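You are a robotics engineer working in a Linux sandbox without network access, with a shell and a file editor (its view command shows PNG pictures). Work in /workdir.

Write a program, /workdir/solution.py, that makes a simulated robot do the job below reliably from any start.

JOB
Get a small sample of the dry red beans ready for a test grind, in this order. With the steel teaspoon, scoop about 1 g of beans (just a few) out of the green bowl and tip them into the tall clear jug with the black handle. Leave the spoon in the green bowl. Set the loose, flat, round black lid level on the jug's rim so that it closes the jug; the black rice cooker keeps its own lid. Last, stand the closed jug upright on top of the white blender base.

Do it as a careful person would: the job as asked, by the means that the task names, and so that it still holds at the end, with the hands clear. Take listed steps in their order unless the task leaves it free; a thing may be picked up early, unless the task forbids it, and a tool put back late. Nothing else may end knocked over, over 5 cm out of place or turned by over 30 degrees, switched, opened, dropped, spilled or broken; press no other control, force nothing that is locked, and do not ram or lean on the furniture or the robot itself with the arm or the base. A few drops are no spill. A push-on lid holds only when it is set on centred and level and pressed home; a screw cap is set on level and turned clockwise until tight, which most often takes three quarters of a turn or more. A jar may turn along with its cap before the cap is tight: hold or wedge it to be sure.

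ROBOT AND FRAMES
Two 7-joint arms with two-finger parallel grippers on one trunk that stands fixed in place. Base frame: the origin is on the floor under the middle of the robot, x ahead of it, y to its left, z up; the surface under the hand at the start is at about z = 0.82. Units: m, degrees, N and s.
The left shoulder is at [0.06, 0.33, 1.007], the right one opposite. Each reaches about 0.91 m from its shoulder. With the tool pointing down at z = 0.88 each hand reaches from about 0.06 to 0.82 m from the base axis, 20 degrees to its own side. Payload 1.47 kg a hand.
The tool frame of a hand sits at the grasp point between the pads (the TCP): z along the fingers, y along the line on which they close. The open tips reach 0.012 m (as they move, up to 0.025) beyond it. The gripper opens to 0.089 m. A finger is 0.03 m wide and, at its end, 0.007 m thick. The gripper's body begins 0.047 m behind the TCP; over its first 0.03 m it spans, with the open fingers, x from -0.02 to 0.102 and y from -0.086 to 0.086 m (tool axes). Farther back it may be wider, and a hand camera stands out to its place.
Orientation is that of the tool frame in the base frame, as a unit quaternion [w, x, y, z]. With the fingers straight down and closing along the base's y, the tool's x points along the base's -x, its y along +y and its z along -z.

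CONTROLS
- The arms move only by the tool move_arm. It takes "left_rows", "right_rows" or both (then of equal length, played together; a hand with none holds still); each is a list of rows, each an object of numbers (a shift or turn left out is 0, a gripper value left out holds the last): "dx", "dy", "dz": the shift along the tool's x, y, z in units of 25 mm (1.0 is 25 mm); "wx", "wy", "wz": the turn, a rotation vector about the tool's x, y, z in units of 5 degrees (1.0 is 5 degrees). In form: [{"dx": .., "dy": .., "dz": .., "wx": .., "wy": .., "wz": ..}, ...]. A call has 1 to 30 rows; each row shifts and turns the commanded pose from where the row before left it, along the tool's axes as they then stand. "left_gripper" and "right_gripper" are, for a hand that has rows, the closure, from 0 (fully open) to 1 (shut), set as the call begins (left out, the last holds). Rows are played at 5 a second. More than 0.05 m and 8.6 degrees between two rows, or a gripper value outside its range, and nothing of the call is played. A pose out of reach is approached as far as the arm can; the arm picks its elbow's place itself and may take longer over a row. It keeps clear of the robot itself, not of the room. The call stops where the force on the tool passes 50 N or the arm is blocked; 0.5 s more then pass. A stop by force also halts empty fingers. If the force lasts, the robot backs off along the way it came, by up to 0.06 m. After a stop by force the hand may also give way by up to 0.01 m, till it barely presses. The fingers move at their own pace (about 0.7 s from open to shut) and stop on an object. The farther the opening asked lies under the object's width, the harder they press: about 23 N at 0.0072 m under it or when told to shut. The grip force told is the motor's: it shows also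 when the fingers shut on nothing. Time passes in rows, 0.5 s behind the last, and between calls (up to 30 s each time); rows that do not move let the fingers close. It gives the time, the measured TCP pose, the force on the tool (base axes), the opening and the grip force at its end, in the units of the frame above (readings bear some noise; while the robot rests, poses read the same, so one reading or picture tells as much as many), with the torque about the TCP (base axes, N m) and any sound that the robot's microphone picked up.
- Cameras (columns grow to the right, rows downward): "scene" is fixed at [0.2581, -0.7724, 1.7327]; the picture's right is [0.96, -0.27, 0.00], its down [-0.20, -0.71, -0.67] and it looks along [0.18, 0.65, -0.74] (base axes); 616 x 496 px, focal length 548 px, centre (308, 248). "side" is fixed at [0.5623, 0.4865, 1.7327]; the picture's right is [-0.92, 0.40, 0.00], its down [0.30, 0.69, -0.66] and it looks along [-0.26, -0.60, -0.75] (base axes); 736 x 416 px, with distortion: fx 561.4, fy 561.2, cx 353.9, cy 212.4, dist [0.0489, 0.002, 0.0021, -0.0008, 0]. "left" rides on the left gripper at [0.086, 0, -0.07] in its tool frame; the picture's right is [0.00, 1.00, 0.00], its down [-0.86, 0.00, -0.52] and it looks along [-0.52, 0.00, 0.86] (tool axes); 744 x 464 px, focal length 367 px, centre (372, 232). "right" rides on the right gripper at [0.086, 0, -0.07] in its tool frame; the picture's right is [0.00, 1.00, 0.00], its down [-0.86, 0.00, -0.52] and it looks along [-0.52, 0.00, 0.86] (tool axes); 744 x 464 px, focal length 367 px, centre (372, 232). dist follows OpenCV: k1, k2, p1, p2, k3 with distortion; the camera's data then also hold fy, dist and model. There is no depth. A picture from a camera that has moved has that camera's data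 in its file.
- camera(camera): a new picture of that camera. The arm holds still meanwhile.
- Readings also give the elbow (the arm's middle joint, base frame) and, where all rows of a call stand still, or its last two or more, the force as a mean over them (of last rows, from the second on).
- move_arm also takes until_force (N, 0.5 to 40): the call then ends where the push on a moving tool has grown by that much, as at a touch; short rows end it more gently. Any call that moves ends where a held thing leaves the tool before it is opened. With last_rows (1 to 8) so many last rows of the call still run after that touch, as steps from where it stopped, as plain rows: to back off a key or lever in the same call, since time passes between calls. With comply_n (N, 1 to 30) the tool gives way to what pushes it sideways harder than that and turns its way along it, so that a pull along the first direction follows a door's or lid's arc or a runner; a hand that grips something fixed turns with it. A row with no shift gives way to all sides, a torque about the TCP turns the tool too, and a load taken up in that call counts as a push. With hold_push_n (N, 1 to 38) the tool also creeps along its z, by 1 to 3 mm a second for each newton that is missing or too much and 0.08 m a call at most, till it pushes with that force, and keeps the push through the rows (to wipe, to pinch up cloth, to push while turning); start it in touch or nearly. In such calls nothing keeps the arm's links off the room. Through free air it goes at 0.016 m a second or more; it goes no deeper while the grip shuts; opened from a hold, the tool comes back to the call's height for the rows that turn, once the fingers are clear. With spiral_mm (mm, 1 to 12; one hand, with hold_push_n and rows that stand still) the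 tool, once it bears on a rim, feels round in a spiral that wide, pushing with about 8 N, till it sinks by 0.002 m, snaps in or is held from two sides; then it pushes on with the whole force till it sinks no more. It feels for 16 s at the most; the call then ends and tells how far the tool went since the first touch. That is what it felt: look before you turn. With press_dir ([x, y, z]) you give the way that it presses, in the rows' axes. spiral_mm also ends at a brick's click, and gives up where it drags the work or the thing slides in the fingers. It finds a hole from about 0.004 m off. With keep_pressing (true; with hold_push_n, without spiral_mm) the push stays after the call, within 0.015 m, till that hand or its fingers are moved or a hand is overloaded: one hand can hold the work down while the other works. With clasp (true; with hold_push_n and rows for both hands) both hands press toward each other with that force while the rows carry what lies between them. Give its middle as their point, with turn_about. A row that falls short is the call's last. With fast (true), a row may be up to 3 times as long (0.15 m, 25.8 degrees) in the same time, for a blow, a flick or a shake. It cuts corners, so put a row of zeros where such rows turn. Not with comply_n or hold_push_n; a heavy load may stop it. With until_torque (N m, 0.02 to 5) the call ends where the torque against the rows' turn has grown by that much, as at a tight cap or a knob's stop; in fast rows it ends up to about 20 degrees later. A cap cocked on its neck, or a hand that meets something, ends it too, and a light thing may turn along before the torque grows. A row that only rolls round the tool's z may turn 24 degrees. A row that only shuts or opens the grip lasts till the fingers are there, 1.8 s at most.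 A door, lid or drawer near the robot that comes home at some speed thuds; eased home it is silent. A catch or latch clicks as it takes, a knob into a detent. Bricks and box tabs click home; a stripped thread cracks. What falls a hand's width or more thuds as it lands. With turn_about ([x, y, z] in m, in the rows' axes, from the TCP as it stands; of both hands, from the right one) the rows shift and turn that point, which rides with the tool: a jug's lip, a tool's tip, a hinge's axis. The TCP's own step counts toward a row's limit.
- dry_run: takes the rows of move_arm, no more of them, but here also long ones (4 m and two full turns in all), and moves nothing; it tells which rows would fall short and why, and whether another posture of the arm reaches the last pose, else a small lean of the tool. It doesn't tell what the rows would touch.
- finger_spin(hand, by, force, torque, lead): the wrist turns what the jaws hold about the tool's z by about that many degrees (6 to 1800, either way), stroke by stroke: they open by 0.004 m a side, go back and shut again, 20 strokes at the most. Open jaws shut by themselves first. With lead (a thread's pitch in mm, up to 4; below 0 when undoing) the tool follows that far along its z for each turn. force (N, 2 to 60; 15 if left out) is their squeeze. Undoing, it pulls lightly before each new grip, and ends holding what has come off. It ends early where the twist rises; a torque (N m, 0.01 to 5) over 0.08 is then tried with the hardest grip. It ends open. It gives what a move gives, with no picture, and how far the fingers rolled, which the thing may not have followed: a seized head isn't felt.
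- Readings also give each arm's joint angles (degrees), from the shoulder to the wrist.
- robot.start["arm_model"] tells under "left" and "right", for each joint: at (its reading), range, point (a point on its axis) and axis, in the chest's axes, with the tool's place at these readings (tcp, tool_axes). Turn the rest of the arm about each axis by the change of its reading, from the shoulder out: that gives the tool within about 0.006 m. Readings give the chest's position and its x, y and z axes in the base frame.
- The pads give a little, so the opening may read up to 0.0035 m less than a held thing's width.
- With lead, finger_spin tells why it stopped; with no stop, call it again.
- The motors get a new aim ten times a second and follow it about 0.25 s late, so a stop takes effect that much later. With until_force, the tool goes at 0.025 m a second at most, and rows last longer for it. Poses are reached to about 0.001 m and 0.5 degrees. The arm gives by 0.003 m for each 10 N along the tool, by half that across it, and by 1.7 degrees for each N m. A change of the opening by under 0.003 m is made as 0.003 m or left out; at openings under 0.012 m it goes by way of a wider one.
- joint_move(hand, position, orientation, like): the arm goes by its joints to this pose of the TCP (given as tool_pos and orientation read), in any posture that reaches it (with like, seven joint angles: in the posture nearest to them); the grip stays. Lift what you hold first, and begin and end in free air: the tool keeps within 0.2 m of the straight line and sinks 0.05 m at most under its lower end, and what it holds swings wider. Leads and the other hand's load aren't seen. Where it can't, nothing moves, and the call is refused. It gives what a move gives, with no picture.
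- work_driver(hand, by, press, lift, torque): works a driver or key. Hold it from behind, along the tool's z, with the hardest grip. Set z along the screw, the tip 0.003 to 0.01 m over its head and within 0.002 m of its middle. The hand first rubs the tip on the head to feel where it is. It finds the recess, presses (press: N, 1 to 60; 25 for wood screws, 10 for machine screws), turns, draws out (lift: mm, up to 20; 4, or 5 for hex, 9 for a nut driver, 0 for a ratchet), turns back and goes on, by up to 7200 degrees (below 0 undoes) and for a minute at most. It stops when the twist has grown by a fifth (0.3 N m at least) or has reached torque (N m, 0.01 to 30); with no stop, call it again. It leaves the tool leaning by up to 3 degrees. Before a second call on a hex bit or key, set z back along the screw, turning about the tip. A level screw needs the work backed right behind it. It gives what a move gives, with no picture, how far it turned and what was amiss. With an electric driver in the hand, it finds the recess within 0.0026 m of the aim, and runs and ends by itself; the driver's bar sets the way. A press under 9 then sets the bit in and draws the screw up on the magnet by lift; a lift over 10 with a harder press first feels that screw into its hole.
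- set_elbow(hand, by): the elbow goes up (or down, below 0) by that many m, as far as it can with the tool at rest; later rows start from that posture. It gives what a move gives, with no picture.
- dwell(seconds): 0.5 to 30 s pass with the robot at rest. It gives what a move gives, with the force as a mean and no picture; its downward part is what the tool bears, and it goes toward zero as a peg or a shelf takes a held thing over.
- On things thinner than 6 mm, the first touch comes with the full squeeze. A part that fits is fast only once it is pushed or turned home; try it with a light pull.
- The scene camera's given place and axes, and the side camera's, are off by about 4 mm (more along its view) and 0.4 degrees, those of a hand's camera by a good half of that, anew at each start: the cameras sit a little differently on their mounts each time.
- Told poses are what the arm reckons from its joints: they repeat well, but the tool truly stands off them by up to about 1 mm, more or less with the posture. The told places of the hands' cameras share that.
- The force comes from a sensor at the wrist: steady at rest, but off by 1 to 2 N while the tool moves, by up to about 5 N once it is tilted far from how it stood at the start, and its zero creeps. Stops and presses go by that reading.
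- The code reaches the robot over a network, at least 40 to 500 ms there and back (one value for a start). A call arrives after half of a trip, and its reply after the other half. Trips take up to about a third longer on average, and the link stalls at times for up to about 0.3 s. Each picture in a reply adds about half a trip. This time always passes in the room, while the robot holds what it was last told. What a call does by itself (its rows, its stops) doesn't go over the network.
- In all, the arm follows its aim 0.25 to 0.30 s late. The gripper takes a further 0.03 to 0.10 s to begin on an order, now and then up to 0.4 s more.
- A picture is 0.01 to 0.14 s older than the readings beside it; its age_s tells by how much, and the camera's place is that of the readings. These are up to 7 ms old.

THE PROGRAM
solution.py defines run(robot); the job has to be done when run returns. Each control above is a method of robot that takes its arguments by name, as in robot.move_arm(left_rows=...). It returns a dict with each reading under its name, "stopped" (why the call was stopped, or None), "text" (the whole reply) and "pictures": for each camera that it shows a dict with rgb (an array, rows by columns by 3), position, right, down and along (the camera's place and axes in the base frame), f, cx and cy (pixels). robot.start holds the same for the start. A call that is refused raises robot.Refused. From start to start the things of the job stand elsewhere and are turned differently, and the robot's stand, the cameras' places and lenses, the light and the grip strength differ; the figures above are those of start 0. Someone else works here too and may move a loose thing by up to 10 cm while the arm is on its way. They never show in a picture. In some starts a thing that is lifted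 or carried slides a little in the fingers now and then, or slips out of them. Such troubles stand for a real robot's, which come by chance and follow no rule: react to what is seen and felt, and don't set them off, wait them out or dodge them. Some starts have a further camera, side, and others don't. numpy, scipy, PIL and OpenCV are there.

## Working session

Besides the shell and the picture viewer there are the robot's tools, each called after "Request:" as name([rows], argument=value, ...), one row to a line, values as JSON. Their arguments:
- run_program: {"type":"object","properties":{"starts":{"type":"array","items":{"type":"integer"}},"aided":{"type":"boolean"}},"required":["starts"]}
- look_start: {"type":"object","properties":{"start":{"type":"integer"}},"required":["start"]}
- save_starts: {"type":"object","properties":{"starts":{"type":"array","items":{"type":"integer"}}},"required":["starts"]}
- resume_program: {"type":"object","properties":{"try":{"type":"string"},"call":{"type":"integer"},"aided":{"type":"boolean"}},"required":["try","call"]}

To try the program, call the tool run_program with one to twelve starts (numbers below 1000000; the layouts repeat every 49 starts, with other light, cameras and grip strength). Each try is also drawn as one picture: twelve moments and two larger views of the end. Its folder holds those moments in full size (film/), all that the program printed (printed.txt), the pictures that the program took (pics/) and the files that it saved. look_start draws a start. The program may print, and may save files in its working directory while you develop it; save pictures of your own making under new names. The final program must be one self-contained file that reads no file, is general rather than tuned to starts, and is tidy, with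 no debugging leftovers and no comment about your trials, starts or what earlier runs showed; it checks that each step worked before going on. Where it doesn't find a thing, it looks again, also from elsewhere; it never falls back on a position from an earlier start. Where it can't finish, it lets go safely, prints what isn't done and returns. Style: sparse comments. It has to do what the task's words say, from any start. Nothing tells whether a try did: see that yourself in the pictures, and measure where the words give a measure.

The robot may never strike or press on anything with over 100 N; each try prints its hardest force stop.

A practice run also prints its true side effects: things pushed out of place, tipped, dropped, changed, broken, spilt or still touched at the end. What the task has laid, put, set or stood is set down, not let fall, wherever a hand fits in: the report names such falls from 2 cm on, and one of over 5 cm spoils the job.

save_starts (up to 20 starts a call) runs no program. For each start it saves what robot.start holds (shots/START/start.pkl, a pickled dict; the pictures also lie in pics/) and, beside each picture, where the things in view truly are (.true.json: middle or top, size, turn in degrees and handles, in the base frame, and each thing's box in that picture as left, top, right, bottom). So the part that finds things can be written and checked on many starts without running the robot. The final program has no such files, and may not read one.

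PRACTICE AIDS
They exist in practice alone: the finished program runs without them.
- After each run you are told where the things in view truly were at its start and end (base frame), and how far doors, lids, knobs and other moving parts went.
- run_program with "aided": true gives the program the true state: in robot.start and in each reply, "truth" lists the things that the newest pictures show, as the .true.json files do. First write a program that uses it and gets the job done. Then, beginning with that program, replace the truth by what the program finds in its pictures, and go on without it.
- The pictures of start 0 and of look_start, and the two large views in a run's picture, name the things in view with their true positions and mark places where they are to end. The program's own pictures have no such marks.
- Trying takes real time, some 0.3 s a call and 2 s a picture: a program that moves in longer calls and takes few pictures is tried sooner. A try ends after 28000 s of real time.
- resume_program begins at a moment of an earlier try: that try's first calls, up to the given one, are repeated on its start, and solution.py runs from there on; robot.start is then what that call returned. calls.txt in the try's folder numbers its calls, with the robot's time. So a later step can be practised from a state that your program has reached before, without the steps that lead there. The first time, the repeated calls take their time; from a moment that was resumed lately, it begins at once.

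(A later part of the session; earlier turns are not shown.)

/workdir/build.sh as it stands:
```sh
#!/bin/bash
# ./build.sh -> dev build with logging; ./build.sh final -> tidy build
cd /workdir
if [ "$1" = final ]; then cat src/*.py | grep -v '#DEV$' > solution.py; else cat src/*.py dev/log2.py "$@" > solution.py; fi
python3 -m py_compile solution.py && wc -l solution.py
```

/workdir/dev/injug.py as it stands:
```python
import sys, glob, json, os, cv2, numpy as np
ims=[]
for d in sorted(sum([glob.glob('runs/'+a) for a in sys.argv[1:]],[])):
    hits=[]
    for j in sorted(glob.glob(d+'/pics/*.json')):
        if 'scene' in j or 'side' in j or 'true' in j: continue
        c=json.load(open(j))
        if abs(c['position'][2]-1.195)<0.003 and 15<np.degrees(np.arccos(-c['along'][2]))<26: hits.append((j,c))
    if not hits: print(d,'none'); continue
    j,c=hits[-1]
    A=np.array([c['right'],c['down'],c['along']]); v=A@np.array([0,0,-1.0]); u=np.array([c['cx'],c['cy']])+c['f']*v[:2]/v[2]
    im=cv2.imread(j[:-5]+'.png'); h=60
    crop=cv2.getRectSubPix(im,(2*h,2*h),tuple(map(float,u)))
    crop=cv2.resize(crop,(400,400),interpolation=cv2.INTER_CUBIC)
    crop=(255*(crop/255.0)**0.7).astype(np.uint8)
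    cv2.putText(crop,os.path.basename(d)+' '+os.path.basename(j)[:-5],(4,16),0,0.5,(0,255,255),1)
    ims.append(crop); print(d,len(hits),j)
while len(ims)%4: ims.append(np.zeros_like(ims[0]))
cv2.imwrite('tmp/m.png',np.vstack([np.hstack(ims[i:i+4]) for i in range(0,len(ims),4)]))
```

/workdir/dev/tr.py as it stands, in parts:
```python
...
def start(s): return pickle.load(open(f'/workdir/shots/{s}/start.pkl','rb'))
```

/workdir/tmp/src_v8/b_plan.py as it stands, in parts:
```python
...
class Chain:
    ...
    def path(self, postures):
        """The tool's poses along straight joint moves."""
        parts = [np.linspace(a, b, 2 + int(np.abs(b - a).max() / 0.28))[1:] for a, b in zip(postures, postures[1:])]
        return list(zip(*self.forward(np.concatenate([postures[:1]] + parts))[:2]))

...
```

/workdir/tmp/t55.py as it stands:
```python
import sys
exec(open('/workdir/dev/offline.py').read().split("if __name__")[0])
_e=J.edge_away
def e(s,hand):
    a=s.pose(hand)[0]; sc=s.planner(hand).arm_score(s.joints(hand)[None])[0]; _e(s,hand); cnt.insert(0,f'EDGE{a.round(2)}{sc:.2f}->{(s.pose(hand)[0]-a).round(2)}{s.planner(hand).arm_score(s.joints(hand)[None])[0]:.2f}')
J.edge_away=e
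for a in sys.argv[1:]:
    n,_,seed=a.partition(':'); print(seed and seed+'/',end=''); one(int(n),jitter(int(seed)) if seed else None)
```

View /workdir/tmp/m.png

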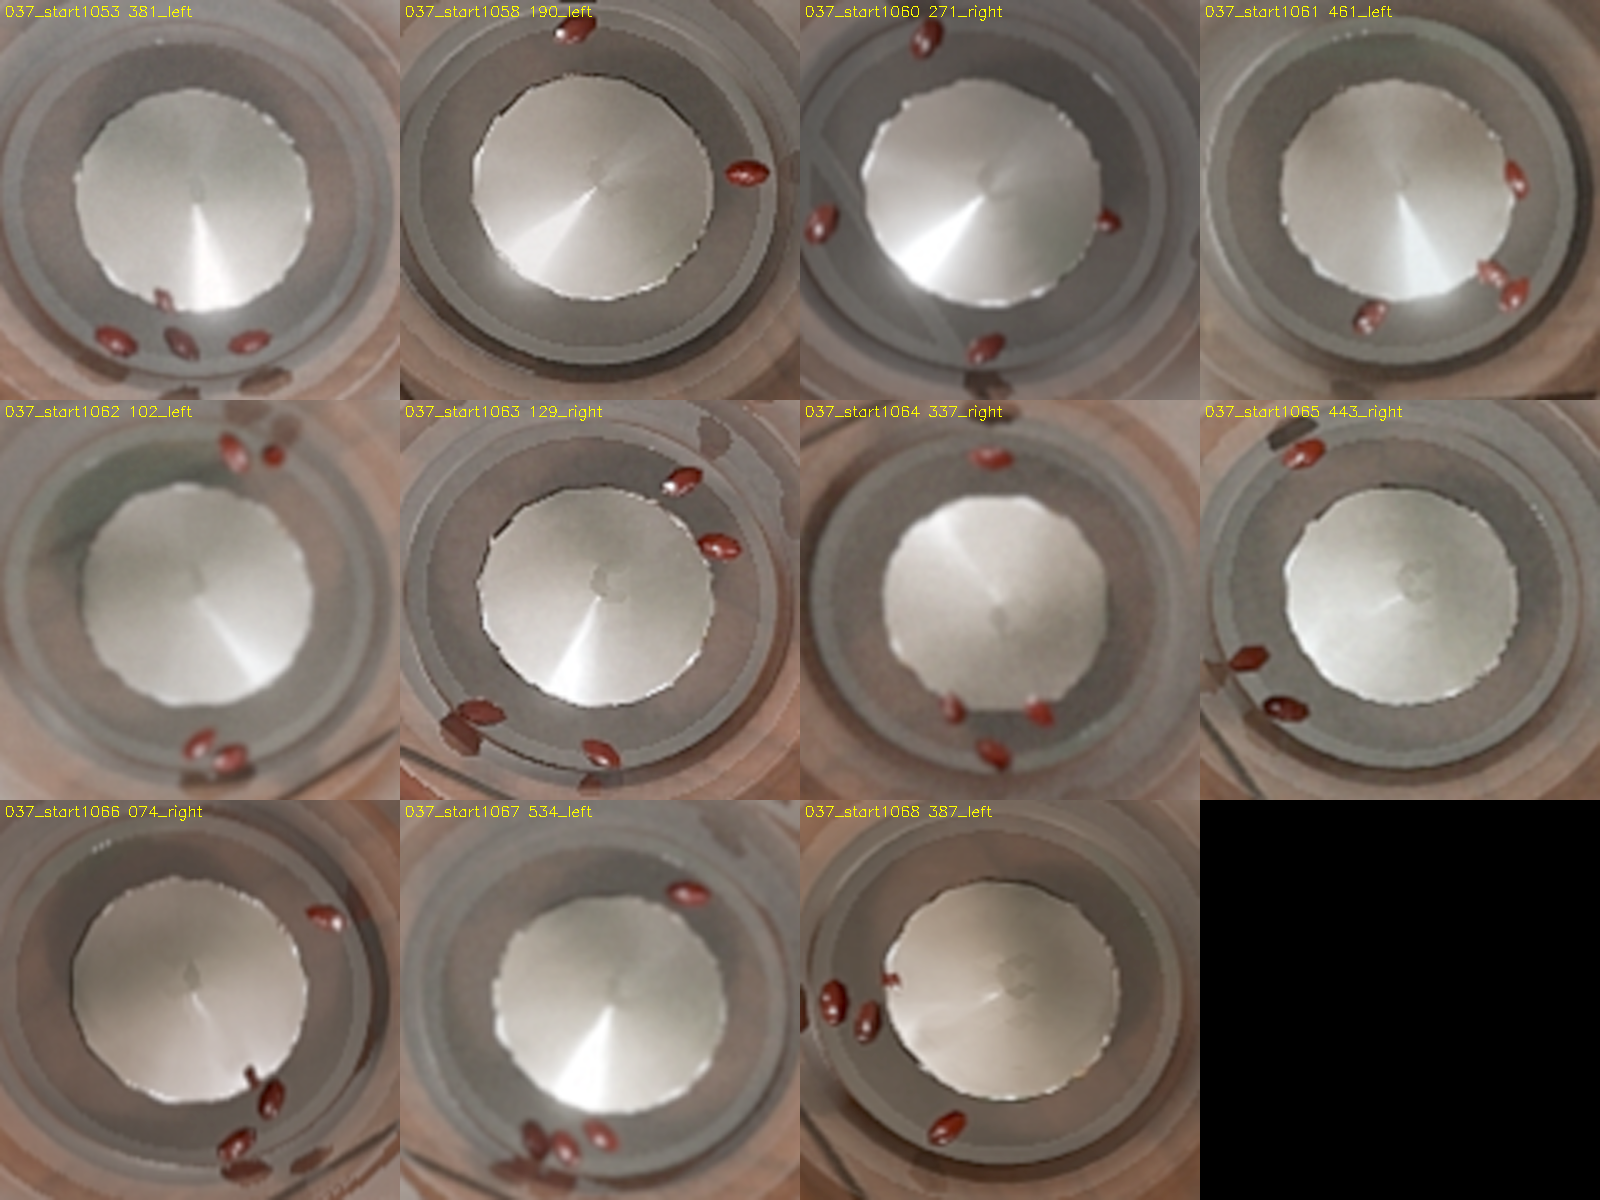

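```bash
cd /workdir && cat dev/before.py; (OMP_NUM_THREADS=1 python3 tmp/t55.py 30 6 | cut -c1-100) & OMP_NUM_THREADS=1 python3 dev/before.py 12 037_start1058 037_start1065; wait
```

```text
import sys, glob, json, os, cv2, numpy as np
# the holder's pictures up to the look into the jug, cropped round the spoon's bowl
rows=[]
for d in sorted(sum([glob.glob('runs/'+a) for a in sys.argv[2:]],[])):
    J=[(j,json.load(open(j))) for j in sorted(glob.glob(d+'/pics/*.json')) if j.endswith(('left.json','right.json'))]
    k=[i for i,(j,c) in enumerate(J) if abs(c['position'][2]-1.195)<0.003 and 15<np.degrees(np.arccos(-c['along'][2]))<26][-1]
    hand=J[k][0].split('_')[-1]
    mine=[j for j,c in J[:k] if j.endswith(hand)][-int(sys.argv[1]):]
    ims=[]
    for j in mine:
        im=cv2.imread(j[:-5]+'.png')[110:300,292:452]
        im=cv2.resize(im,(192,228),interpolation=cv2.INTER_CUBIC)
        cv2.putText(im,d[-4:]+' '+os.path.basename(j)[:3],(4,14),0,0.45,(0,255,255),1); ims.append(im)
    rows.append(np.hstack(ims))
cv2.imwrite('tmp/m.png',np.vstack(rows))
30 ok cpu9 R R J:spoon:dip_into_bowl:[-72,-3,41,-9,17,28,-128]
6 ok cpu6 J:spoon:dip_into_bowl:[-13,-2,4,-8,9,15,-37] J:spoon:dip_into_bowl:[-54,-9,21,6,26,0,-104]
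```

View /workdir/tmp/m.png

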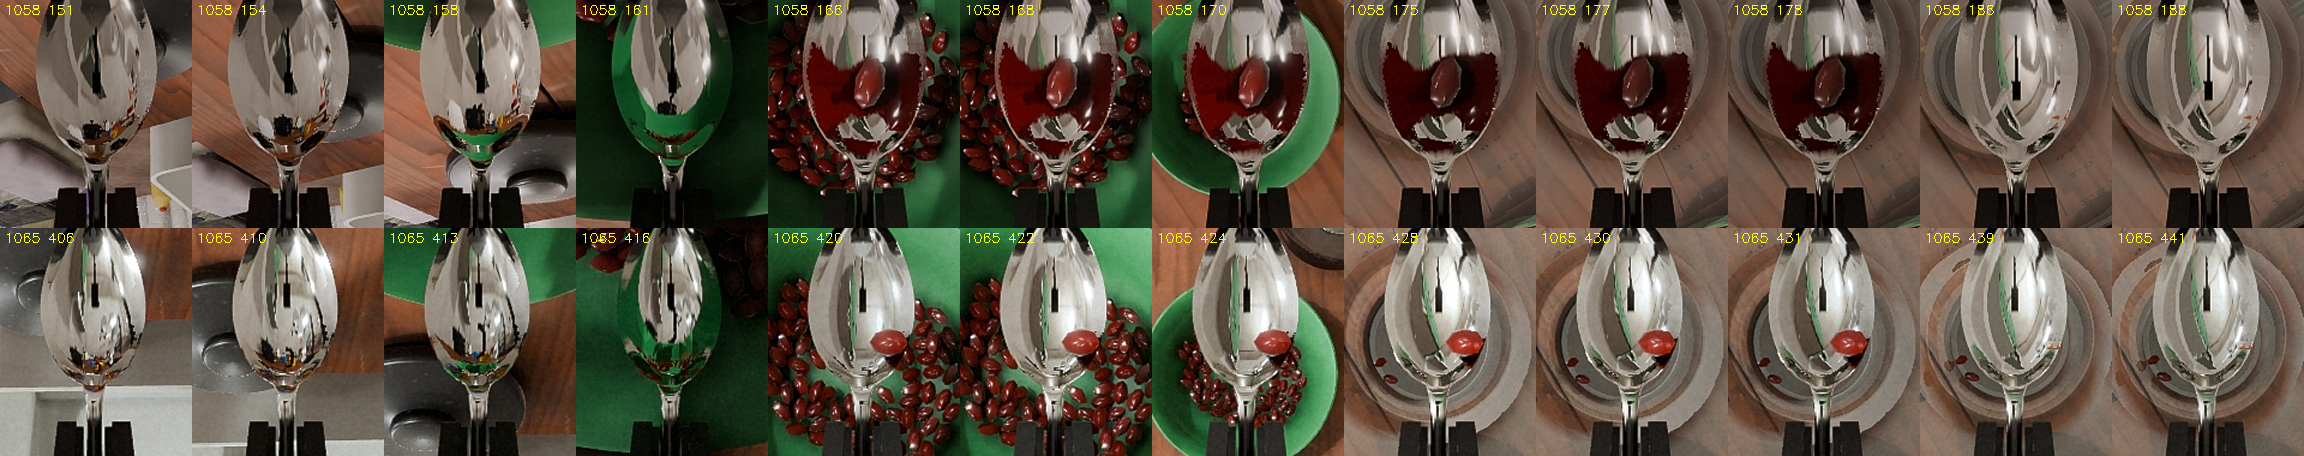

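```bash
cd /workdir && cat > dev/loads.py <<'EOF'
import sys, glob, os, re, cv2, numpy as np
# every load just before and just after it was tipped into the jug
ims=[]
for d in sorted(sum([glob.glob('runs/'+a) for a in sys.argv[1:]],[])):
    s=''.join({'camera':'c','dwell':'d','move_arm':'m','joint_move':'j'}.get(l.split()[3],'?') for l in open(d+'/calls.txt') if l[0].isdigit() and len(l.split())>3)
    F=[f for f in sorted(glob.glob(d+'/pics/*.png'),key=lambda f:int(os.path.basename(f).split('_')[0])) if not os.path.basename(f).startswith('000')]
    for m in re.finditer('d(c)ccmm+dm+d(c)',s):
        pair=[]
        for g in (1,2):
            f=F[s[:m.start(g)].count('c')]; pair.append(cv2.resize(cv2.imread(f)[75:285,302:442],(126,189),interpolation=cv2.INTER_AREA))
        im=np.pad(np.hstack(pair),((2,2),(3,3),(0,0))); im=(255*(im/255.)**0.75).astype(np.uint8)
        cv2.putText(im,d[-4:]+' @'+str(m.start()),(6,15),0,0.5,(0,255,255),1); ims.append(im)
while len(ims)%7: ims.append(np.zeros_like(ims[0]))
cv2.imwrite('tmp/m.png',np.vstack([np.hstack(ims[i:i+7]) for i in range(0,len(ims),7)]))
EOF
head -3 runs/037_start1058/calls.txt; python3 dev/loads.py '037_*'
```

```text
1 5.1 s joint_move
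2 10.2 s joint_move
3 10.3 s camera
```

View /workdir/tmp/m.png

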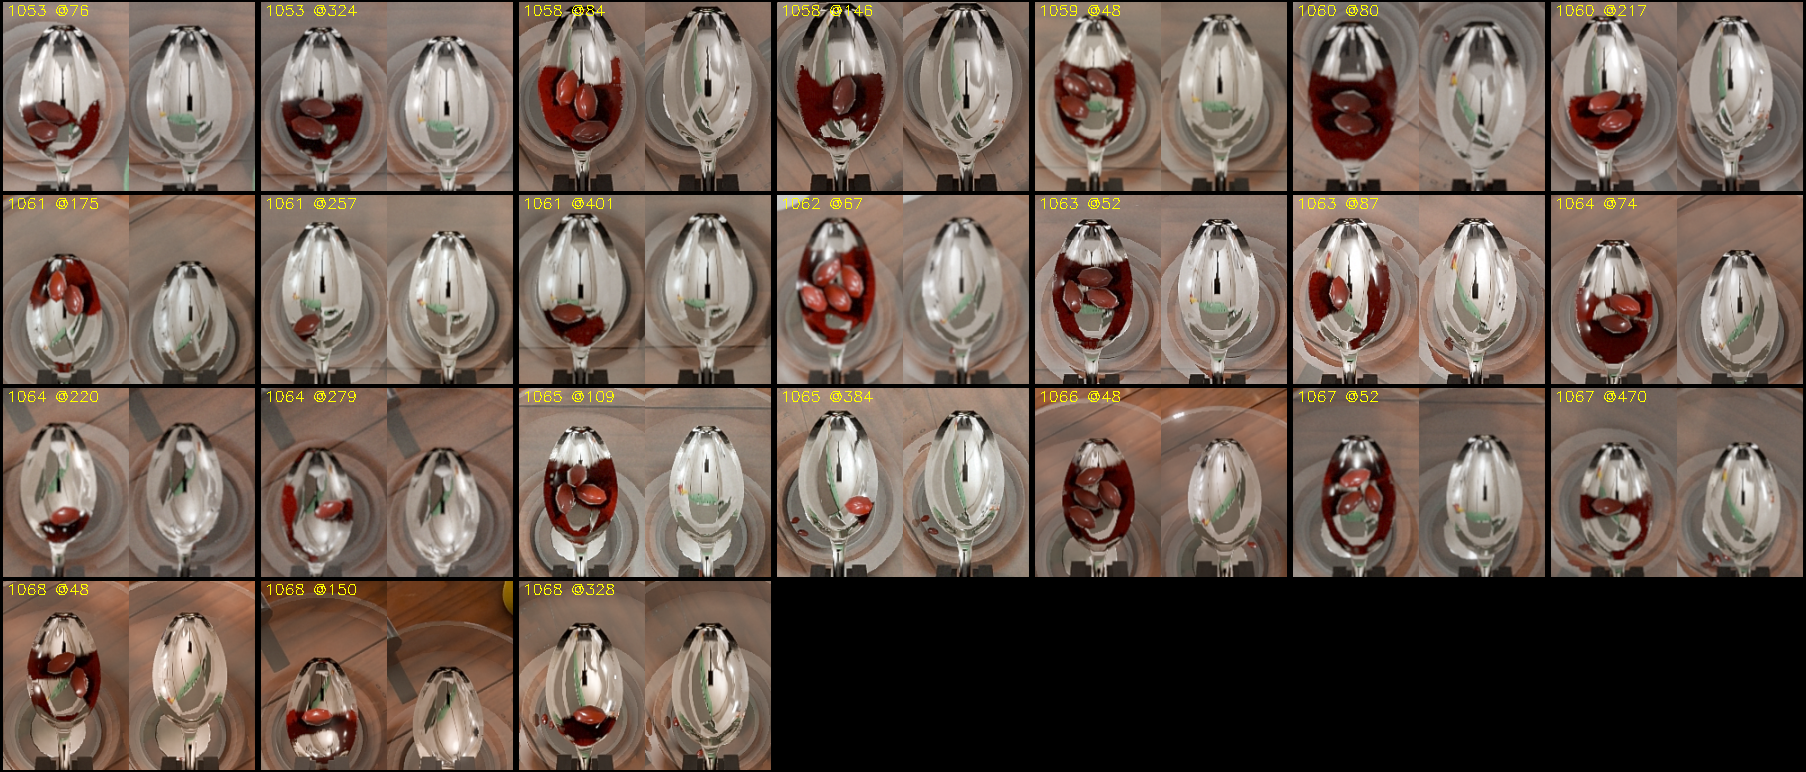

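```bash
cd /workdir && ./build.sh final && python3 -m py_compile solution.py && cp solution.py tmp/solution_038.py && cp -r src tmp/src_v9 && diff tmp/solution_037.py solution.py
```

```text
1983 solution.py
1300c1300,1303
<                 picture = self.look_at(self.where(name)[0] if name in counter.poses and attempt < 5 else around[attempt % 5])
---
>                 try:
>                     picture = self.look_at(self.where(name)[0] if name in counter.poses and attempt < 5 else around[attempt % 5])
>                 except Blocked:
>                     continue
1331c1334
<             if stage == len(way()) - 1:
---
>             if stage == len(way()) - 1 and not self.held:
1651a1655
>         self.confirm("bowl")
1937c1941,1946
<         self.find_missing()
---
>         try:
>             self.find_missing()
>         except Trouble:
>             if not self.held:
>                 raise
>             blocked = True  # two free hands have more ways to look
```

Request:
run_program(starts=[1059,2000,2001,2002,2003,2004,2005,2006,2007,2008,2009,2010])

```text
start 1059: the program ran to its end; ended at 317 s after 174 calls; force stops 0; side effects: none; picture: runs/038_start1059/film.png
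truly, at the start (base frame, m): teaspoon middle [0.271, 0.104, 0.827], turned 51.0 degrees; plastic bowl middle [0.478, -0.142, 0.85], turned -95.0 degrees; blender jug middle [0.445, 0.021, 0.923], turned 180.0 degrees; blender lid middle [0.332, -0.358, 0.839], turned -102.0 degrees; blender middle [0.718, -0.103, 0.895], turned 156.0 degrees; plastic mug middle [0.348, 0.237, 0.868], turned 20.0 degrees
truly, at the end (base frame, m): teaspoon middle [0.452, -0.157, 0.864], turned 31.0 degrees; plastic bowl middle [0.478, -0.142, 0.85], turned -95.0 degrees; blender jug middle [0.694, -0.104, 1.073], turned -177.0 degrees; blender lid middle [0.718, -0.104, 1.182], turned -99.0 degrees; blender middle [0.718, -0.103, 0.895], turned 156.0 degrees; plastic mug middle [0.348, 0.497, 0.868], turned 20.0 degrees; plastic mug middle [0.448, 0.367, 0.868], turned 20.0 degrees; duster middle [0.55, -0.701, 1.459], its own corners [[0.534, -0.578, 1.355], [0.533, -0.812, 1.371], [0.571, -0.815, 1.355], [0.569, -0.583, 1.372]], 13% lying open; plastic mug middle [0.348, 0.237, 0.868], turned 20.0 degrees
truly, parts that move: blender drive turns from 0 (shut) to 180 (open) degrees: -0 at the start, -0 to -0 on the way, -0 at the end; rice cooker heat dial turns from 210 (shut) to 0 (open) degrees: 210 at the start, 210 to 210 on the way, 210 at the end; blender speed dial turns from 0 (shut) to 120 (open) degrees: 0 at the start, 0 to 0 on the way, 0 at the end; left food cupboard door turns from 0 (shut) to 108 (open) degrees: 0 at the start, 0 to 0 on the way, 0 at the end
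Done, with 4 beans in the jug.

start 2000: the program ran to its end; ended at 257 s after 174 calls; force stops 0; side effects: none; picture: runs/038_start2000/film.png
truly, at the start (base frame, m): teaspoon middle [0.233, 0.089, 0.827], turned 98.0 degrees; plastic bowl middle [0.39, -0.124, 0.85], turned 180.0 degrees; blender jug middle [0.445, 0.016, 0.923], turned 180.0 degrees; blender lid middle [0.328, -0.328, 0.839], turned -123.0 degrees; blender middle [0.691, -0.148, 0.895], turned 161.0 degrees; blender drive middle [0.691, -0.148, 0.966], turned to -0.0 degrees (shut 0.0, open 180.0); plastic mug middle [0.348, 0.232, 0.868], turned 20.0 degrees; rice cooker lid middle [0.663, 0.236, 1.035], turned -90.0 degrees
truly, at the end (base frame, m): teaspoon middle [0.36, -0.124, 0.864], turned -1.0 degrees; plastic bowl middle [0.39, -0.124, 0.85], turned 180.0 degrees; blender jug middle [0.668, -0.148, 1.073], turned 179.0 degrees; blender lid middle [0.695, -0.148, 1.182], turned -68.0 degrees; blender middle [0.691, -0.148, 0.895], turned 161.0 degrees; plastic mug middle [0.348, 0.492, 0.868], turned 20.0 degrees; plastic mug middle [0.448, 0.362, 0.868], turned 20.0 degrees; plastic mug middle [0.348, 0.232, 0.868], turned 20.0 degrees
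truly, parts that move: blender drive turns from 0 (shut) to 180 (open) degrees: -0 at the start, -0 to -0 on the way, 0 at the end; rice cooker heat dial turns from 210 (shut) to 0 (open) degrees: 210 at the start, 210 to 210 on the way, 210 at the end; blender speed dial turns from 0 (shut) to 120 (open) degrees: 0 at the start, 0 to 0 on the way, 0 at the end; right food cupboard door turns from 0 (shut) to 108 (open) degrees: 0 at the start, 0 to 0 on the way, 0 at the end
Done, with 4 beans in the jug.

start 2001: the program ran to its end; ended at 775 s after 464 calls; force stops 0; side effects: none; picture: runs/038_start2001/film.png
truly, at the start (base frame, m): teaspoon middle [0.432, 0.206, 0.827], turned 179.0 degrees; plastic bowl middle [0.39, -0.057, 0.85], turned 180.0 degrees; blender jug middle [0.445, 0.083, 0.923], turned 180.0 degrees; blender lid middle [0.33, -0.256, 0.839], turned -119.0 degrees; blender middle [0.692, -0.251, 0.895], turned -107.0 degrees; plastic mug middle [0.348, 0.299, 0.868], turned 20.0 degrees; rice cooker lid middle [0.663, 0.303, 1.035], turned -90.0 degrees; rice cooker heat dial middle [0.533, 0.303, 0.872], turned to 210.0 degrees (shut 210.0, open 0.0); blender speed dial middle [0.603, -0.225, 0.905], turned to 0.0 degrees (shut 0.0, open 120.0); blender drive middle [0.692, -0.251, 0.966], turned to -0.0 degrees (shut 0.0, open 180.0)
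truly, at the end (base frame, m): teaspoon middle [0.367, -0.042, 0.864], turned -30.0 degrees; plastic bowl middle [0.394, -0.057, 0.85], turned 180.0 degrees; blender jug middle [0.669, -0.252, 1.073], turned 178.0 degrees; blender lid middle [0.696, -0.253, 1.182], turned 164.0 degrees; blender middle [0.692, -0.251, 0.895], turned -107.0 degrees; plastic mug middle [0.348, 0.559, 0.868], turned 20.0 degrees; plastic mug middle [0.448, 0.429, 0.868], turned 20.0 degrees; plastic mug middle [0.348, 0.299, 0.868], turned 20.0 degrees
truly, parts that move: rice cooker heat dial turns from 210 (shut) to 0 (open) degrees: 210 at the start, 210 to 210 on the way, 210 at the end; blender speed dial turns from 0 (shut) to 120 (open) degrees: 0 at the start, 0 to 0 on the way, 0 at the end; blender drive turns from 0 (shut) to 180 (open) degrees: -0 at the start, -0 to -0 on the way, 0 at the end; tap spout turns from 0 (shut) to 60 (open) degrees: 0 at the start, 0 to 0 on the way, 0 at the end; hot tap turns from 0 (shut) to 85 (open) degrees: 0 at the start, 0 to 0 on the way, 0 at the end; right food cupboard door turns from 0 (shut) to 108 (open) degrees: 0 at the start, 0 to 0 on the way, 0 at the end
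Done, with 4 beans in the jug.

start 2002: the program ran to its end; ended at 390 s after 233 calls; force stops 0; side effects: none; picture: runs/038_start2002/film.png
truly, at the start (base frame, m): teaspoon middle [0.302, 0.073, 0.827], turned -174.0 degrees; plastic bowl middle [0.44, -0.065, 0.85], turned 180.0 degrees; blender jug middle [0.495, 0.075, 0.923], turned 180.0 degrees; blender lid middle [0.467, -0.264, 0.839], turned -58.0 degrees; blender middle [0.774, -0.172, 0.895], turned -106.0 degrees; plastic mug middle [0.398, 0.291, 0.868], turned 20.0 degrees
truly, at the end (base frame, m): teaspoon middle [0.473, -0.066, 0.865], turned -179.0 degrees; plastic bowl middle [0.441, -0.065, 0.85], turned 180.0 degrees; blender jug middle [0.753, -0.174, 1.073], turned 179.0 degrees; blender lid middle [0.78, -0.171, 1.182], turned -55.0 degrees; blender middle [0.774, -0.172, 0.895], turned -106.0 degrees; plastic mug middle [0.398, 0.551, 0.868], turned 20.0 degrees; plastic mug middle [0.398, 0.291, 0.868], turned 20.0 degrees; plastic mug middle [0.498, 0.421, 0.868], turned 20.0 degrees
truly, parts that move: rice cooker heat dial turns from 210 (shut) to 0 (open) degrees: 210 at the start, 210 to 210 on the way, 210 at the end; blender speed dial turns from 0 (shut) to 120 (open) degrees: 0 at the start, 0 to 0 on the way, 0 at the end; blender drive turns from 0 (shut) to 180 (open) degrees: -0 at the start, -0 to -0 on the way, -0 at the end; kettle switch turns from 0 (shut) to 14 (open) degrees: 0 at the start, 0 to 0 on the way, 0 at the end; left food cupboard door turns from 0 (shut) to 108 (open) degrees: 0 at the start, 0 to 0 on the way, 0 at the end
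Done, with 4 beans in the jug.

start 2003: the program ran to its end; ended at 320 s after 215 calls; force stops 0; side effects: none; picture: runs/038_start2003/film.png
truly, at the start (base frame, m): teaspoon middle [0.304, 0.203, 0.827], turned 22.0 degrees; plastic bowl middle [0.451, -0.01, 0.85], turned 180.0 degrees; blender jug middle [0.506, 0.13, 0.923], turned 180.0 degrees; blender lid middle [0.36, -0.332, 0.839], turned 93.0 degrees; blender middle [0.702, -0.194, 0.895], turned 116.0 degrees; plastic mug middle [0.409, 0.346, 0.868], turned 20.0 degrees
truly, at the end (base frame, m): teaspoon middle [0.421, -0.012, 0.864], turned 0.0 degrees; plastic bowl middle [0.451, -0.01, 0.85], turned 180.0 degrees; blender jug middle [0.679, -0.195, 1.073], turned -178.0 degrees; blender lid middle [0.707, -0.194, 1.182], turned 101.0 degrees; blender middle [0.702, -0.194, 0.895], turned 116.0 degrees; plastic mug middle [0.409, 0.606, 0.868], turned 20.0 degrees; plastic mug middle [0.409, 0.346, 0.868], turned 20.0 degrees; plastic mug middle [0.509, 0.476, 0.868], turned 20.0 degrees
truly, parts that move: blender drive turns from 0 (shut) to 180 (open) degrees: -0 at the start, -0 to -0 on the way, -0 at the end; rice cooker heat dial turns from 210 (shut) to 0 (open) degrees: 210 at the start, 210 to 210 on the way, 210 at the end; blender speed dial turns from 0 (shut) to 120 (open) degrees: 0 at the start, 0 to 0 on the way, 0 at the end; left food cupboard door turns from 0 (shut) to 108 (open) degrees: 0 at the start, 0 to 0 on the way, 0 at the end
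Done, with 4 beans in the jug.

start 2004: the program ran to its end; ended at 442 s after 274 calls; force stops 0; side effects: none; picture: runs/038_start2004/film.png
truly, at the start (base frame, m): teaspoon middle [0.249, 0.132, 0.827], turned 171.0 degrees; plastic bowl middle [0.347, -0.167, 0.85], turned 84.0 degrees; blender jug middle [0.445, 0.058, 0.923], turned 180.0 degrees; blender lid middle [0.413, -0.38, 0.839], turned -71.0 degrees; blender middle [0.741, -0.038, 0.895], turned 2.0 degrees; rice cooker lid middle [0.663, 0.278, 1.035], turned -90.0 degrees; plastic mug middle [0.348, 0.274, 0.868], turned 20.0 degrees; rice cooker heat dial middle [0.533, 0.278, 0.872], turned to 210.0 degrees (shut 210.0, open 0.0)
truly, at the end (base frame, m): teaspoon middle [0.37, -0.154, 0.864], turned -147.0 degrees; plastic bowl middle [0.344, -0.17, 0.85], turned 84.0 degrees; blender jug middle [0.716, -0.041, 1.073], turned -180.0 degrees; blender lid middle [0.74, -0.039, 1.182], turned -14.0 degrees; blender middle [0.741, -0.038, 0.895], turned 2.0 degrees; plastic mug middle [0.348, 0.534, 0.868], turned 20.0 degrees; plastic mug middle [0.448, 0.404, 0.868], turned 20.0 degrees; plastic mug middle [0.348, 0.274, 0.868], turned 20.0 degrees
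truly, parts that move: rice cooker heat dial turns from 210 (shut) to 0 (open) degrees: 210 at the start, 210 to 210 on the way, 210 at the end; blender drive turns from 0 (shut) to 180 (open) degrees: -0 at the start, -0 to -0 on the way, -0 at the end; blender speed dial turns from 0 (shut) to 120 (open) degrees: 0 at the start, 0 to 0 on the way, 0 at the end; kettle lid turns from 0 (shut) to 82 (open) degrees: -0 at the start, -0 to -0 on the way, -0 at the end; left food cupboard door turns from 0 (shut) to 108 (open) degrees: 0 at the start, 0 to 0 on the way, 0 at the end
Done, with 4 beans in the jug.

start 2005: the program ran to its end; ended at 1022 s after 526 calls; force stops 0; side effects: none; picture: runs/038_start2005/film.png
truly, at the start (base frame, m): teaspoon middle [0.272, 0.084, 0.827], turned 65.0 degrees; plastic bowl middle [0.311, -0.276, 0.85], turned -89.0 degrees; blender jug middle [0.445, 0.062, 0.923], turned 180.0 degrees; blender lid middle [0.484, -0.286, 0.839], turned -6.0 degrees; blender middle [0.695, -0.018, 0.895], turned 35.0 degrees; plastic mug middle [0.348, 0.278, 0.868], turned 20.0 degrees
truly, at the end (base frame, m): teaspoon middle [0.313, -0.308, 0.864], turned 90.0 degrees; plastic bowl middle [0.312, -0.278, 0.85], turned -89.0 degrees; blender jug middle [0.676, -0.02, 1.073], turned -179.0 degrees; blender lid middle [0.702, -0.018, 1.182], turned 25.0 degrees; blender middle [0.695, -0.018, 0.895], turned 35.0 degrees; plastic mug middle [0.348, 0.538, 0.868], turned 20.0 degrees; plastic mug middle [0.448, 0.408, 0.868], turned 20.0 degrees; plastic mug middle [0.348, 0.278, 0.868], turned 20.0 degrees
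truly, parts that move: blender drive turns from 0 (shut) to 180 (open) degrees: -0 at the start, -0 to -0 on the way, -0 at the end; rice cooker heat dial turns from 210 (shut) to 0 (open) degrees: 210 at the start, 210 to 210 on the way, 210 at the end; blender speed dial turns from 0 (shut) to 120 (open) degrees: 0 at the start, 0 to 0 on the way, 0 at the end; left food cupboard door turns from 0 (shut) to 108 (open) degrees: 0 at the start, 0 to 0 on the way, 0 at the end
Done, with 4 beans in the jug.

start 2006: the program ran to its end; ended at 387 s after 219 calls; force stops 0; side effects: none; picture: runs/038_start2006/film.png
truly, at the start (base frame, m): teaspoon middle [0.3, -0.1, 0.827], turned 0.0 degrees; plastic bowl middle [0.39, -0.24, 0.85], turned 180.0 degrees; blender jug middle [0.445, -0.1, 0.923], turned 180.0 degrees; blender lid middle [0.299, -0.446, 0.839], turned 39.0 degrees; blender middle [0.713, -0.169, 0.895], turned -102.0 degrees; plastic mug middle [0.348, 0.116, 0.868], turned 20.0 degrees; rice cooker lid middle [0.663, 0.12, 1.035], turned -90.0 degrees
truly, at the end (base frame, m): teaspoon middle [0.416, -0.256, 0.864], turned 150.0 degrees; plastic bowl middle [0.39, -0.24, 0.85], turned 180.0 degrees; blender jug middle [0.691, -0.173, 1.073], turned -178.0 degrees; blender lid middle [0.717, -0.171, 1.182], turned 40.0 degrees; blender middle [0.713, -0.169, 0.895], turned -102.0 degrees; plastic mug middle [0.348, 0.376, 0.868], turned 20.0 degrees
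truly, parts that move: rice cooker heat dial turns from 210 (shut) to 0 (open) degrees: 210 at the start, 210 to 210 on the way, 210 at the end; blender speed dial turns from 0 (shut) to 120 (open) degrees: 0 at the start, 0 to 0 on the way, 0 at the end; blender drive turns from 0 (shut) to 180 (open) degrees: -0 at the start, -0 to -0 on the way, -0 at the end; left food cupboard door turns from 0 (shut) to 108 (open) degrees: 0 at the start, 0 to 0 on the way, 0 at the end
Done, with 4 beans in the jug.

start 2007: the program ran to its end; ended at 404 s after 280 calls; force stops 0; side effects: none; picture: runs/038_start2007/film.png
truly, at the start (base frame, m): teaspoon middle [0.3, -0.012, 0.827], turned 0.0 degrees; plastic bowl middle [0.39, -0.152, 0.85], turned 180.0 degrees; blender jug middle [0.445, -0.012, 0.923], turned -180.0 degrees; blender lid middle [0.283, -0.411, 0.839], turned 6.0 degrees; blender middle [0.666, -0.367, 0.895], turned -14.0 degrees; rice cooker lid middle [0.663, 0.208, 1.035], turned -90.0 degrees; plastic mug middle [0.347, 0.204, 0.868], turned 20.0 degrees; rice cooker heat dial middle [0.533, 0.208, 0.872], turned to 210.0 degrees (shut 210.0, open 0.0); rice cooker middle [0.663, 0.208, 0.915], turned -90.0 degrees
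truly, at the end (base frame, m): teaspoon middle [0.405, -0.179, 0.865], turned 119.0 degrees; plastic bowl middle [0.39, -0.152, 0.85], turned 180.0 degrees; blender jug middle [0.642, -0.373, 1.073], turned 174.0 degrees; blender lid middle [0.668, -0.375, 1.182], turned -1.0 degrees; blender middle [0.666, -0.367, 0.895], turned -14.0 degrees; plastic mug middle [0.347, 0.464, 0.868], turned 20.0 degrees; plastic mug middle [0.447, 0.334, 0.868], turned 20.0 degrees
truly, parts that move: rice cooker heat dial turns from 210 (shut) to 0 (open) degrees: 210 at the start, 210 to 210 on the way, 210 at the end; blender drive turns from 0 (shut) to 180 (open) degrees: -0 at the start, -0 to -0 on the way, 0 at the end; blender speed dial turns from 0 (shut) to 120 (open) degrees: 0 at the start, 0 to 0 on the way, 0 at the end; left food cupboard door turns from 0 (shut) to 108 (open) degrees: 0 at the start, 0 to 0 on the way, 0 at the end; tap spout turns from 0 (shut) to 60 (open) degrees: 0 at the start, 0 to 0 on the way, 0 at the end
Done, with 4 beans in the jug.

start 2008: the program ran to its end; ended at 253 s after 182 calls; force stops 0; side effects: none; picture: runs/038_start2008/film.png
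truly, at the start (base frame, m): teaspoon middle [0.345, 0.119, 0.827], turned 9.0 degrees; plastic bowl middle [0.39, -0.13, 0.85], turned 180.0 degrees; blender jug middle [0.445, 0.01, 0.923], turned -180.0 degrees; blender lid middle [0.265, -0.355, 0.839], turned -136.0 degrees; blender middle [0.633, -0.292, 0.895], turned -71.0 degrees; plastic mug middle [0.347, 0.226, 0.868], turned 20.0 degrees; rice cooker lid middle [0.663, 0.23, 1.035], turned -90.0 degrees; rice cooker heat dial middle [0.533, 0.23, 0.872], turned to 210.0 degrees (shut 210.0, open 0.0); plastic mug middle [0.447, 0.356, 0.868], turned 20.0 degrees; rice cooker middle [0.663, 0.23, 0.915], turned -90.0 degrees; blender speed dial middle [0.546, -0.323, 0.905], turned to 0.0 degrees (shut 0.0, open 120.0); blender drive middle [0.633, -0.292, 0.966], turned to -0.0 degrees (shut 0.0, open 180.0)
truly, at the end (base frame, m): teaspoon middle [0.359, -0.129, 0.864], turned 0.0 degrees; plastic bowl middle [0.39, -0.13, 0.85], turned 180.0 degrees; blender jug middle [0.608, -0.292, 1.073], turned 175.0 degrees; blender lid middle [0.636, -0.294, 1.182], turned 173.0 degrees; blender middle [0.633, -0.292, 0.895], turned -70.0 degrees; plastic mug middle [0.347, 0.486, 0.868], turned 20.0 degrees; plastic mug middle [0.447, 0.356, 0.868], turned 20.0 degrees; plastic mug middle [0.347, 0.226, 0.868], turned 20.0 degrees; blender speed dial middle [0.546, -0.323, 0.905], turned to 0.0 degrees (shut 0.0, open 120.0)
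truly, parts that move: rice cooker heat dial turns from 210 (shut) to 0 (open) degrees: 210 at the start, 210 to 210 on the way, 210 at the end; blender speed dial turns from 0 (shut) to 120 (open) degrees: 0 at the start, 0 to 0 on the way, 0 at the end; blender drive turns from 0 (shut) to 180 (open) degrees: -0 at the start, -0 to -0 on the way, 0 at the end; tap spout turns from 0 (shut) to 60 (open) degrees: 0 at the start, 0 to 0 on the way, 0 at the end
Done, with 4 beans in the jug.

start 2009: the program ran to its end; ended at 411 s after 255 calls; force stops 0; side effects: none; picture: runs/038_start2009/film.png
truly, at the start (base frame, m): teaspoon middle [0.279, 0.057, 0.827], turned 121.0 degrees; plastic bowl middle [0.39, -0.114, 0.85], turned 180.0 degrees; blender jug middle [0.445, 0.026, 0.923], turned -180.0 degrees; blender lid middle [0.416, -0.317, 0.839], turned -121.0 degrees; blender middle [0.685, -0.29, 0.895], turned -23.0 degrees; plastic mug middle [0.347, 0.242, 0.868], turned 20.0 degrees
truly, at the end (base frame, m): teaspoon middle [0.365, -0.114, 0.864], turned -1.0 degrees; plastic bowl middle [0.395, -0.114, 0.85], turned -179.0 degrees; blender jug middle [0.661, -0.292, 1.073], turned 177.0 degrees; blender lid middle [0.688, -0.294, 1.182], turned -64.0 degrees; blender middle [0.685, -0.29, 0.895], turned -23.0 degrees; plastic mug middle [0.347, 0.502, 0.868], turned 20.0 degrees; plastic mug middle [0.447, 0.372, 0.868], turned 20.0 degrees; plastic mug middle [0.347, 0.242, 0.868], turned 20.0 degrees
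truly, parts that move: rice cooker heat dial turns from 210 (shut) to 0 (open) degrees: 210 at the start, 210 to 210 on the way, 210 at the end; blender drive turns from 0 (shut) to 180 (open) degrees: -0 at the start, -0 to -0 on the way, 0 at the end; blender speed dial turns from 0 (shut) to 120 (open) degrees: 0 at the start, 0 to 0 on the way, 0 at the end
Done, with 4 beans in the jug.

start 2010: the program ran to its end; ended at 289 s after 204 calls; force stops 0; side effects: none; picture: runs/038_start2010/film.png
truly, at the start (base frame, m): teaspoon middle [0.411, 0.156, 0.827], turned -88.0 degrees; plastic bowl middle [0.434, -0.029, 0.85], turned 154.0 degrees; blender jug middle [0.561, 0.18, 0.923], turned 180.0 degrees; blender lid middle [0.351, -0.253, 0.839], turned -66.0 degrees; blender middle [0.703, -0.034, 0.895], turned -87.0 degrees; plastic mug middle [0.464, 0.396, 0.868], turned 20.0 degrees
truly, at the end (base frame, m): teaspoon middle [0.406, -0.013, 0.865], turned -30.0 degrees; plastic bowl middle [0.434, -0.029, 0.85], turned 154.0 degrees; blender jug middle [0.68, -0.036, 1.073], turned -180.0 degrees; blender lid middle [0.704, -0.035, 1.182], turned -36.0 degrees; blender middle [0.703, -0.034, 0.895], turned -87.0 degrees; plastic mug middle [0.464, 0.396, 0.868], turned 20.0 degrees; plastic mug middle [0.464, 0.656, 0.868], turned 20.0 degrees
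truly, parts that move: rice cooker heat dial turns from 210 (shut) to 0 (open) degrees: 210 at the start, 210 to 210 on the way, 210 at the end; blender speed dial turns from 0 (shut) to 120 (open) degrees: 0 at the start, 0 to 0 on the way, 0 at the end; blender drive turns from 0 (shut) to 180 (open) degrees: -0 at the start, -0 to -0 on the way, -0 at the end
Done, with 4 beans in the jug.
```

```bash
cd /workdir; python3 dev/injug.py '038_*' >/dev/null; cp tmp/m.png tmp/m_injug.png; python3 dev/loads.py '038_*'; cp tmp/m.png tmp/m_loads.png; ls runs/038_start2000/film; python3 - <<'EOF'
import cv2,glob,numpy as np
ims=[]
for d in sorted(glob.glob('/workdir/runs/038_*')):
    f=sorted(glob.glob(d+'/film/*.png'))
    im=cv2.imread(d+'/film.png')
    a=im[400:600,960:1280]; a=cv2.resize(a,None,fx=1.5,fy=1.5,interpolation=cv2.INTER_CUBIC)
    cv2.putText(a,d[-4:],(4,40),0,0.5,(0,255,255),1); ims.append(a)
cv2.imwrite('/workdir/tmp/m_end.png',np.vstack([np.hstack(ims[i:i+4]) for i in range(0,12,4)]))
EOF
```

```text
00_0s.png
01_19s.png
02_40s.png
03_51s.png
04_72s.png
05_91s.png
06_114s.png
07_138s.png
08_166s.png
09_186s.png
10_221s.png
11_257s.png
```

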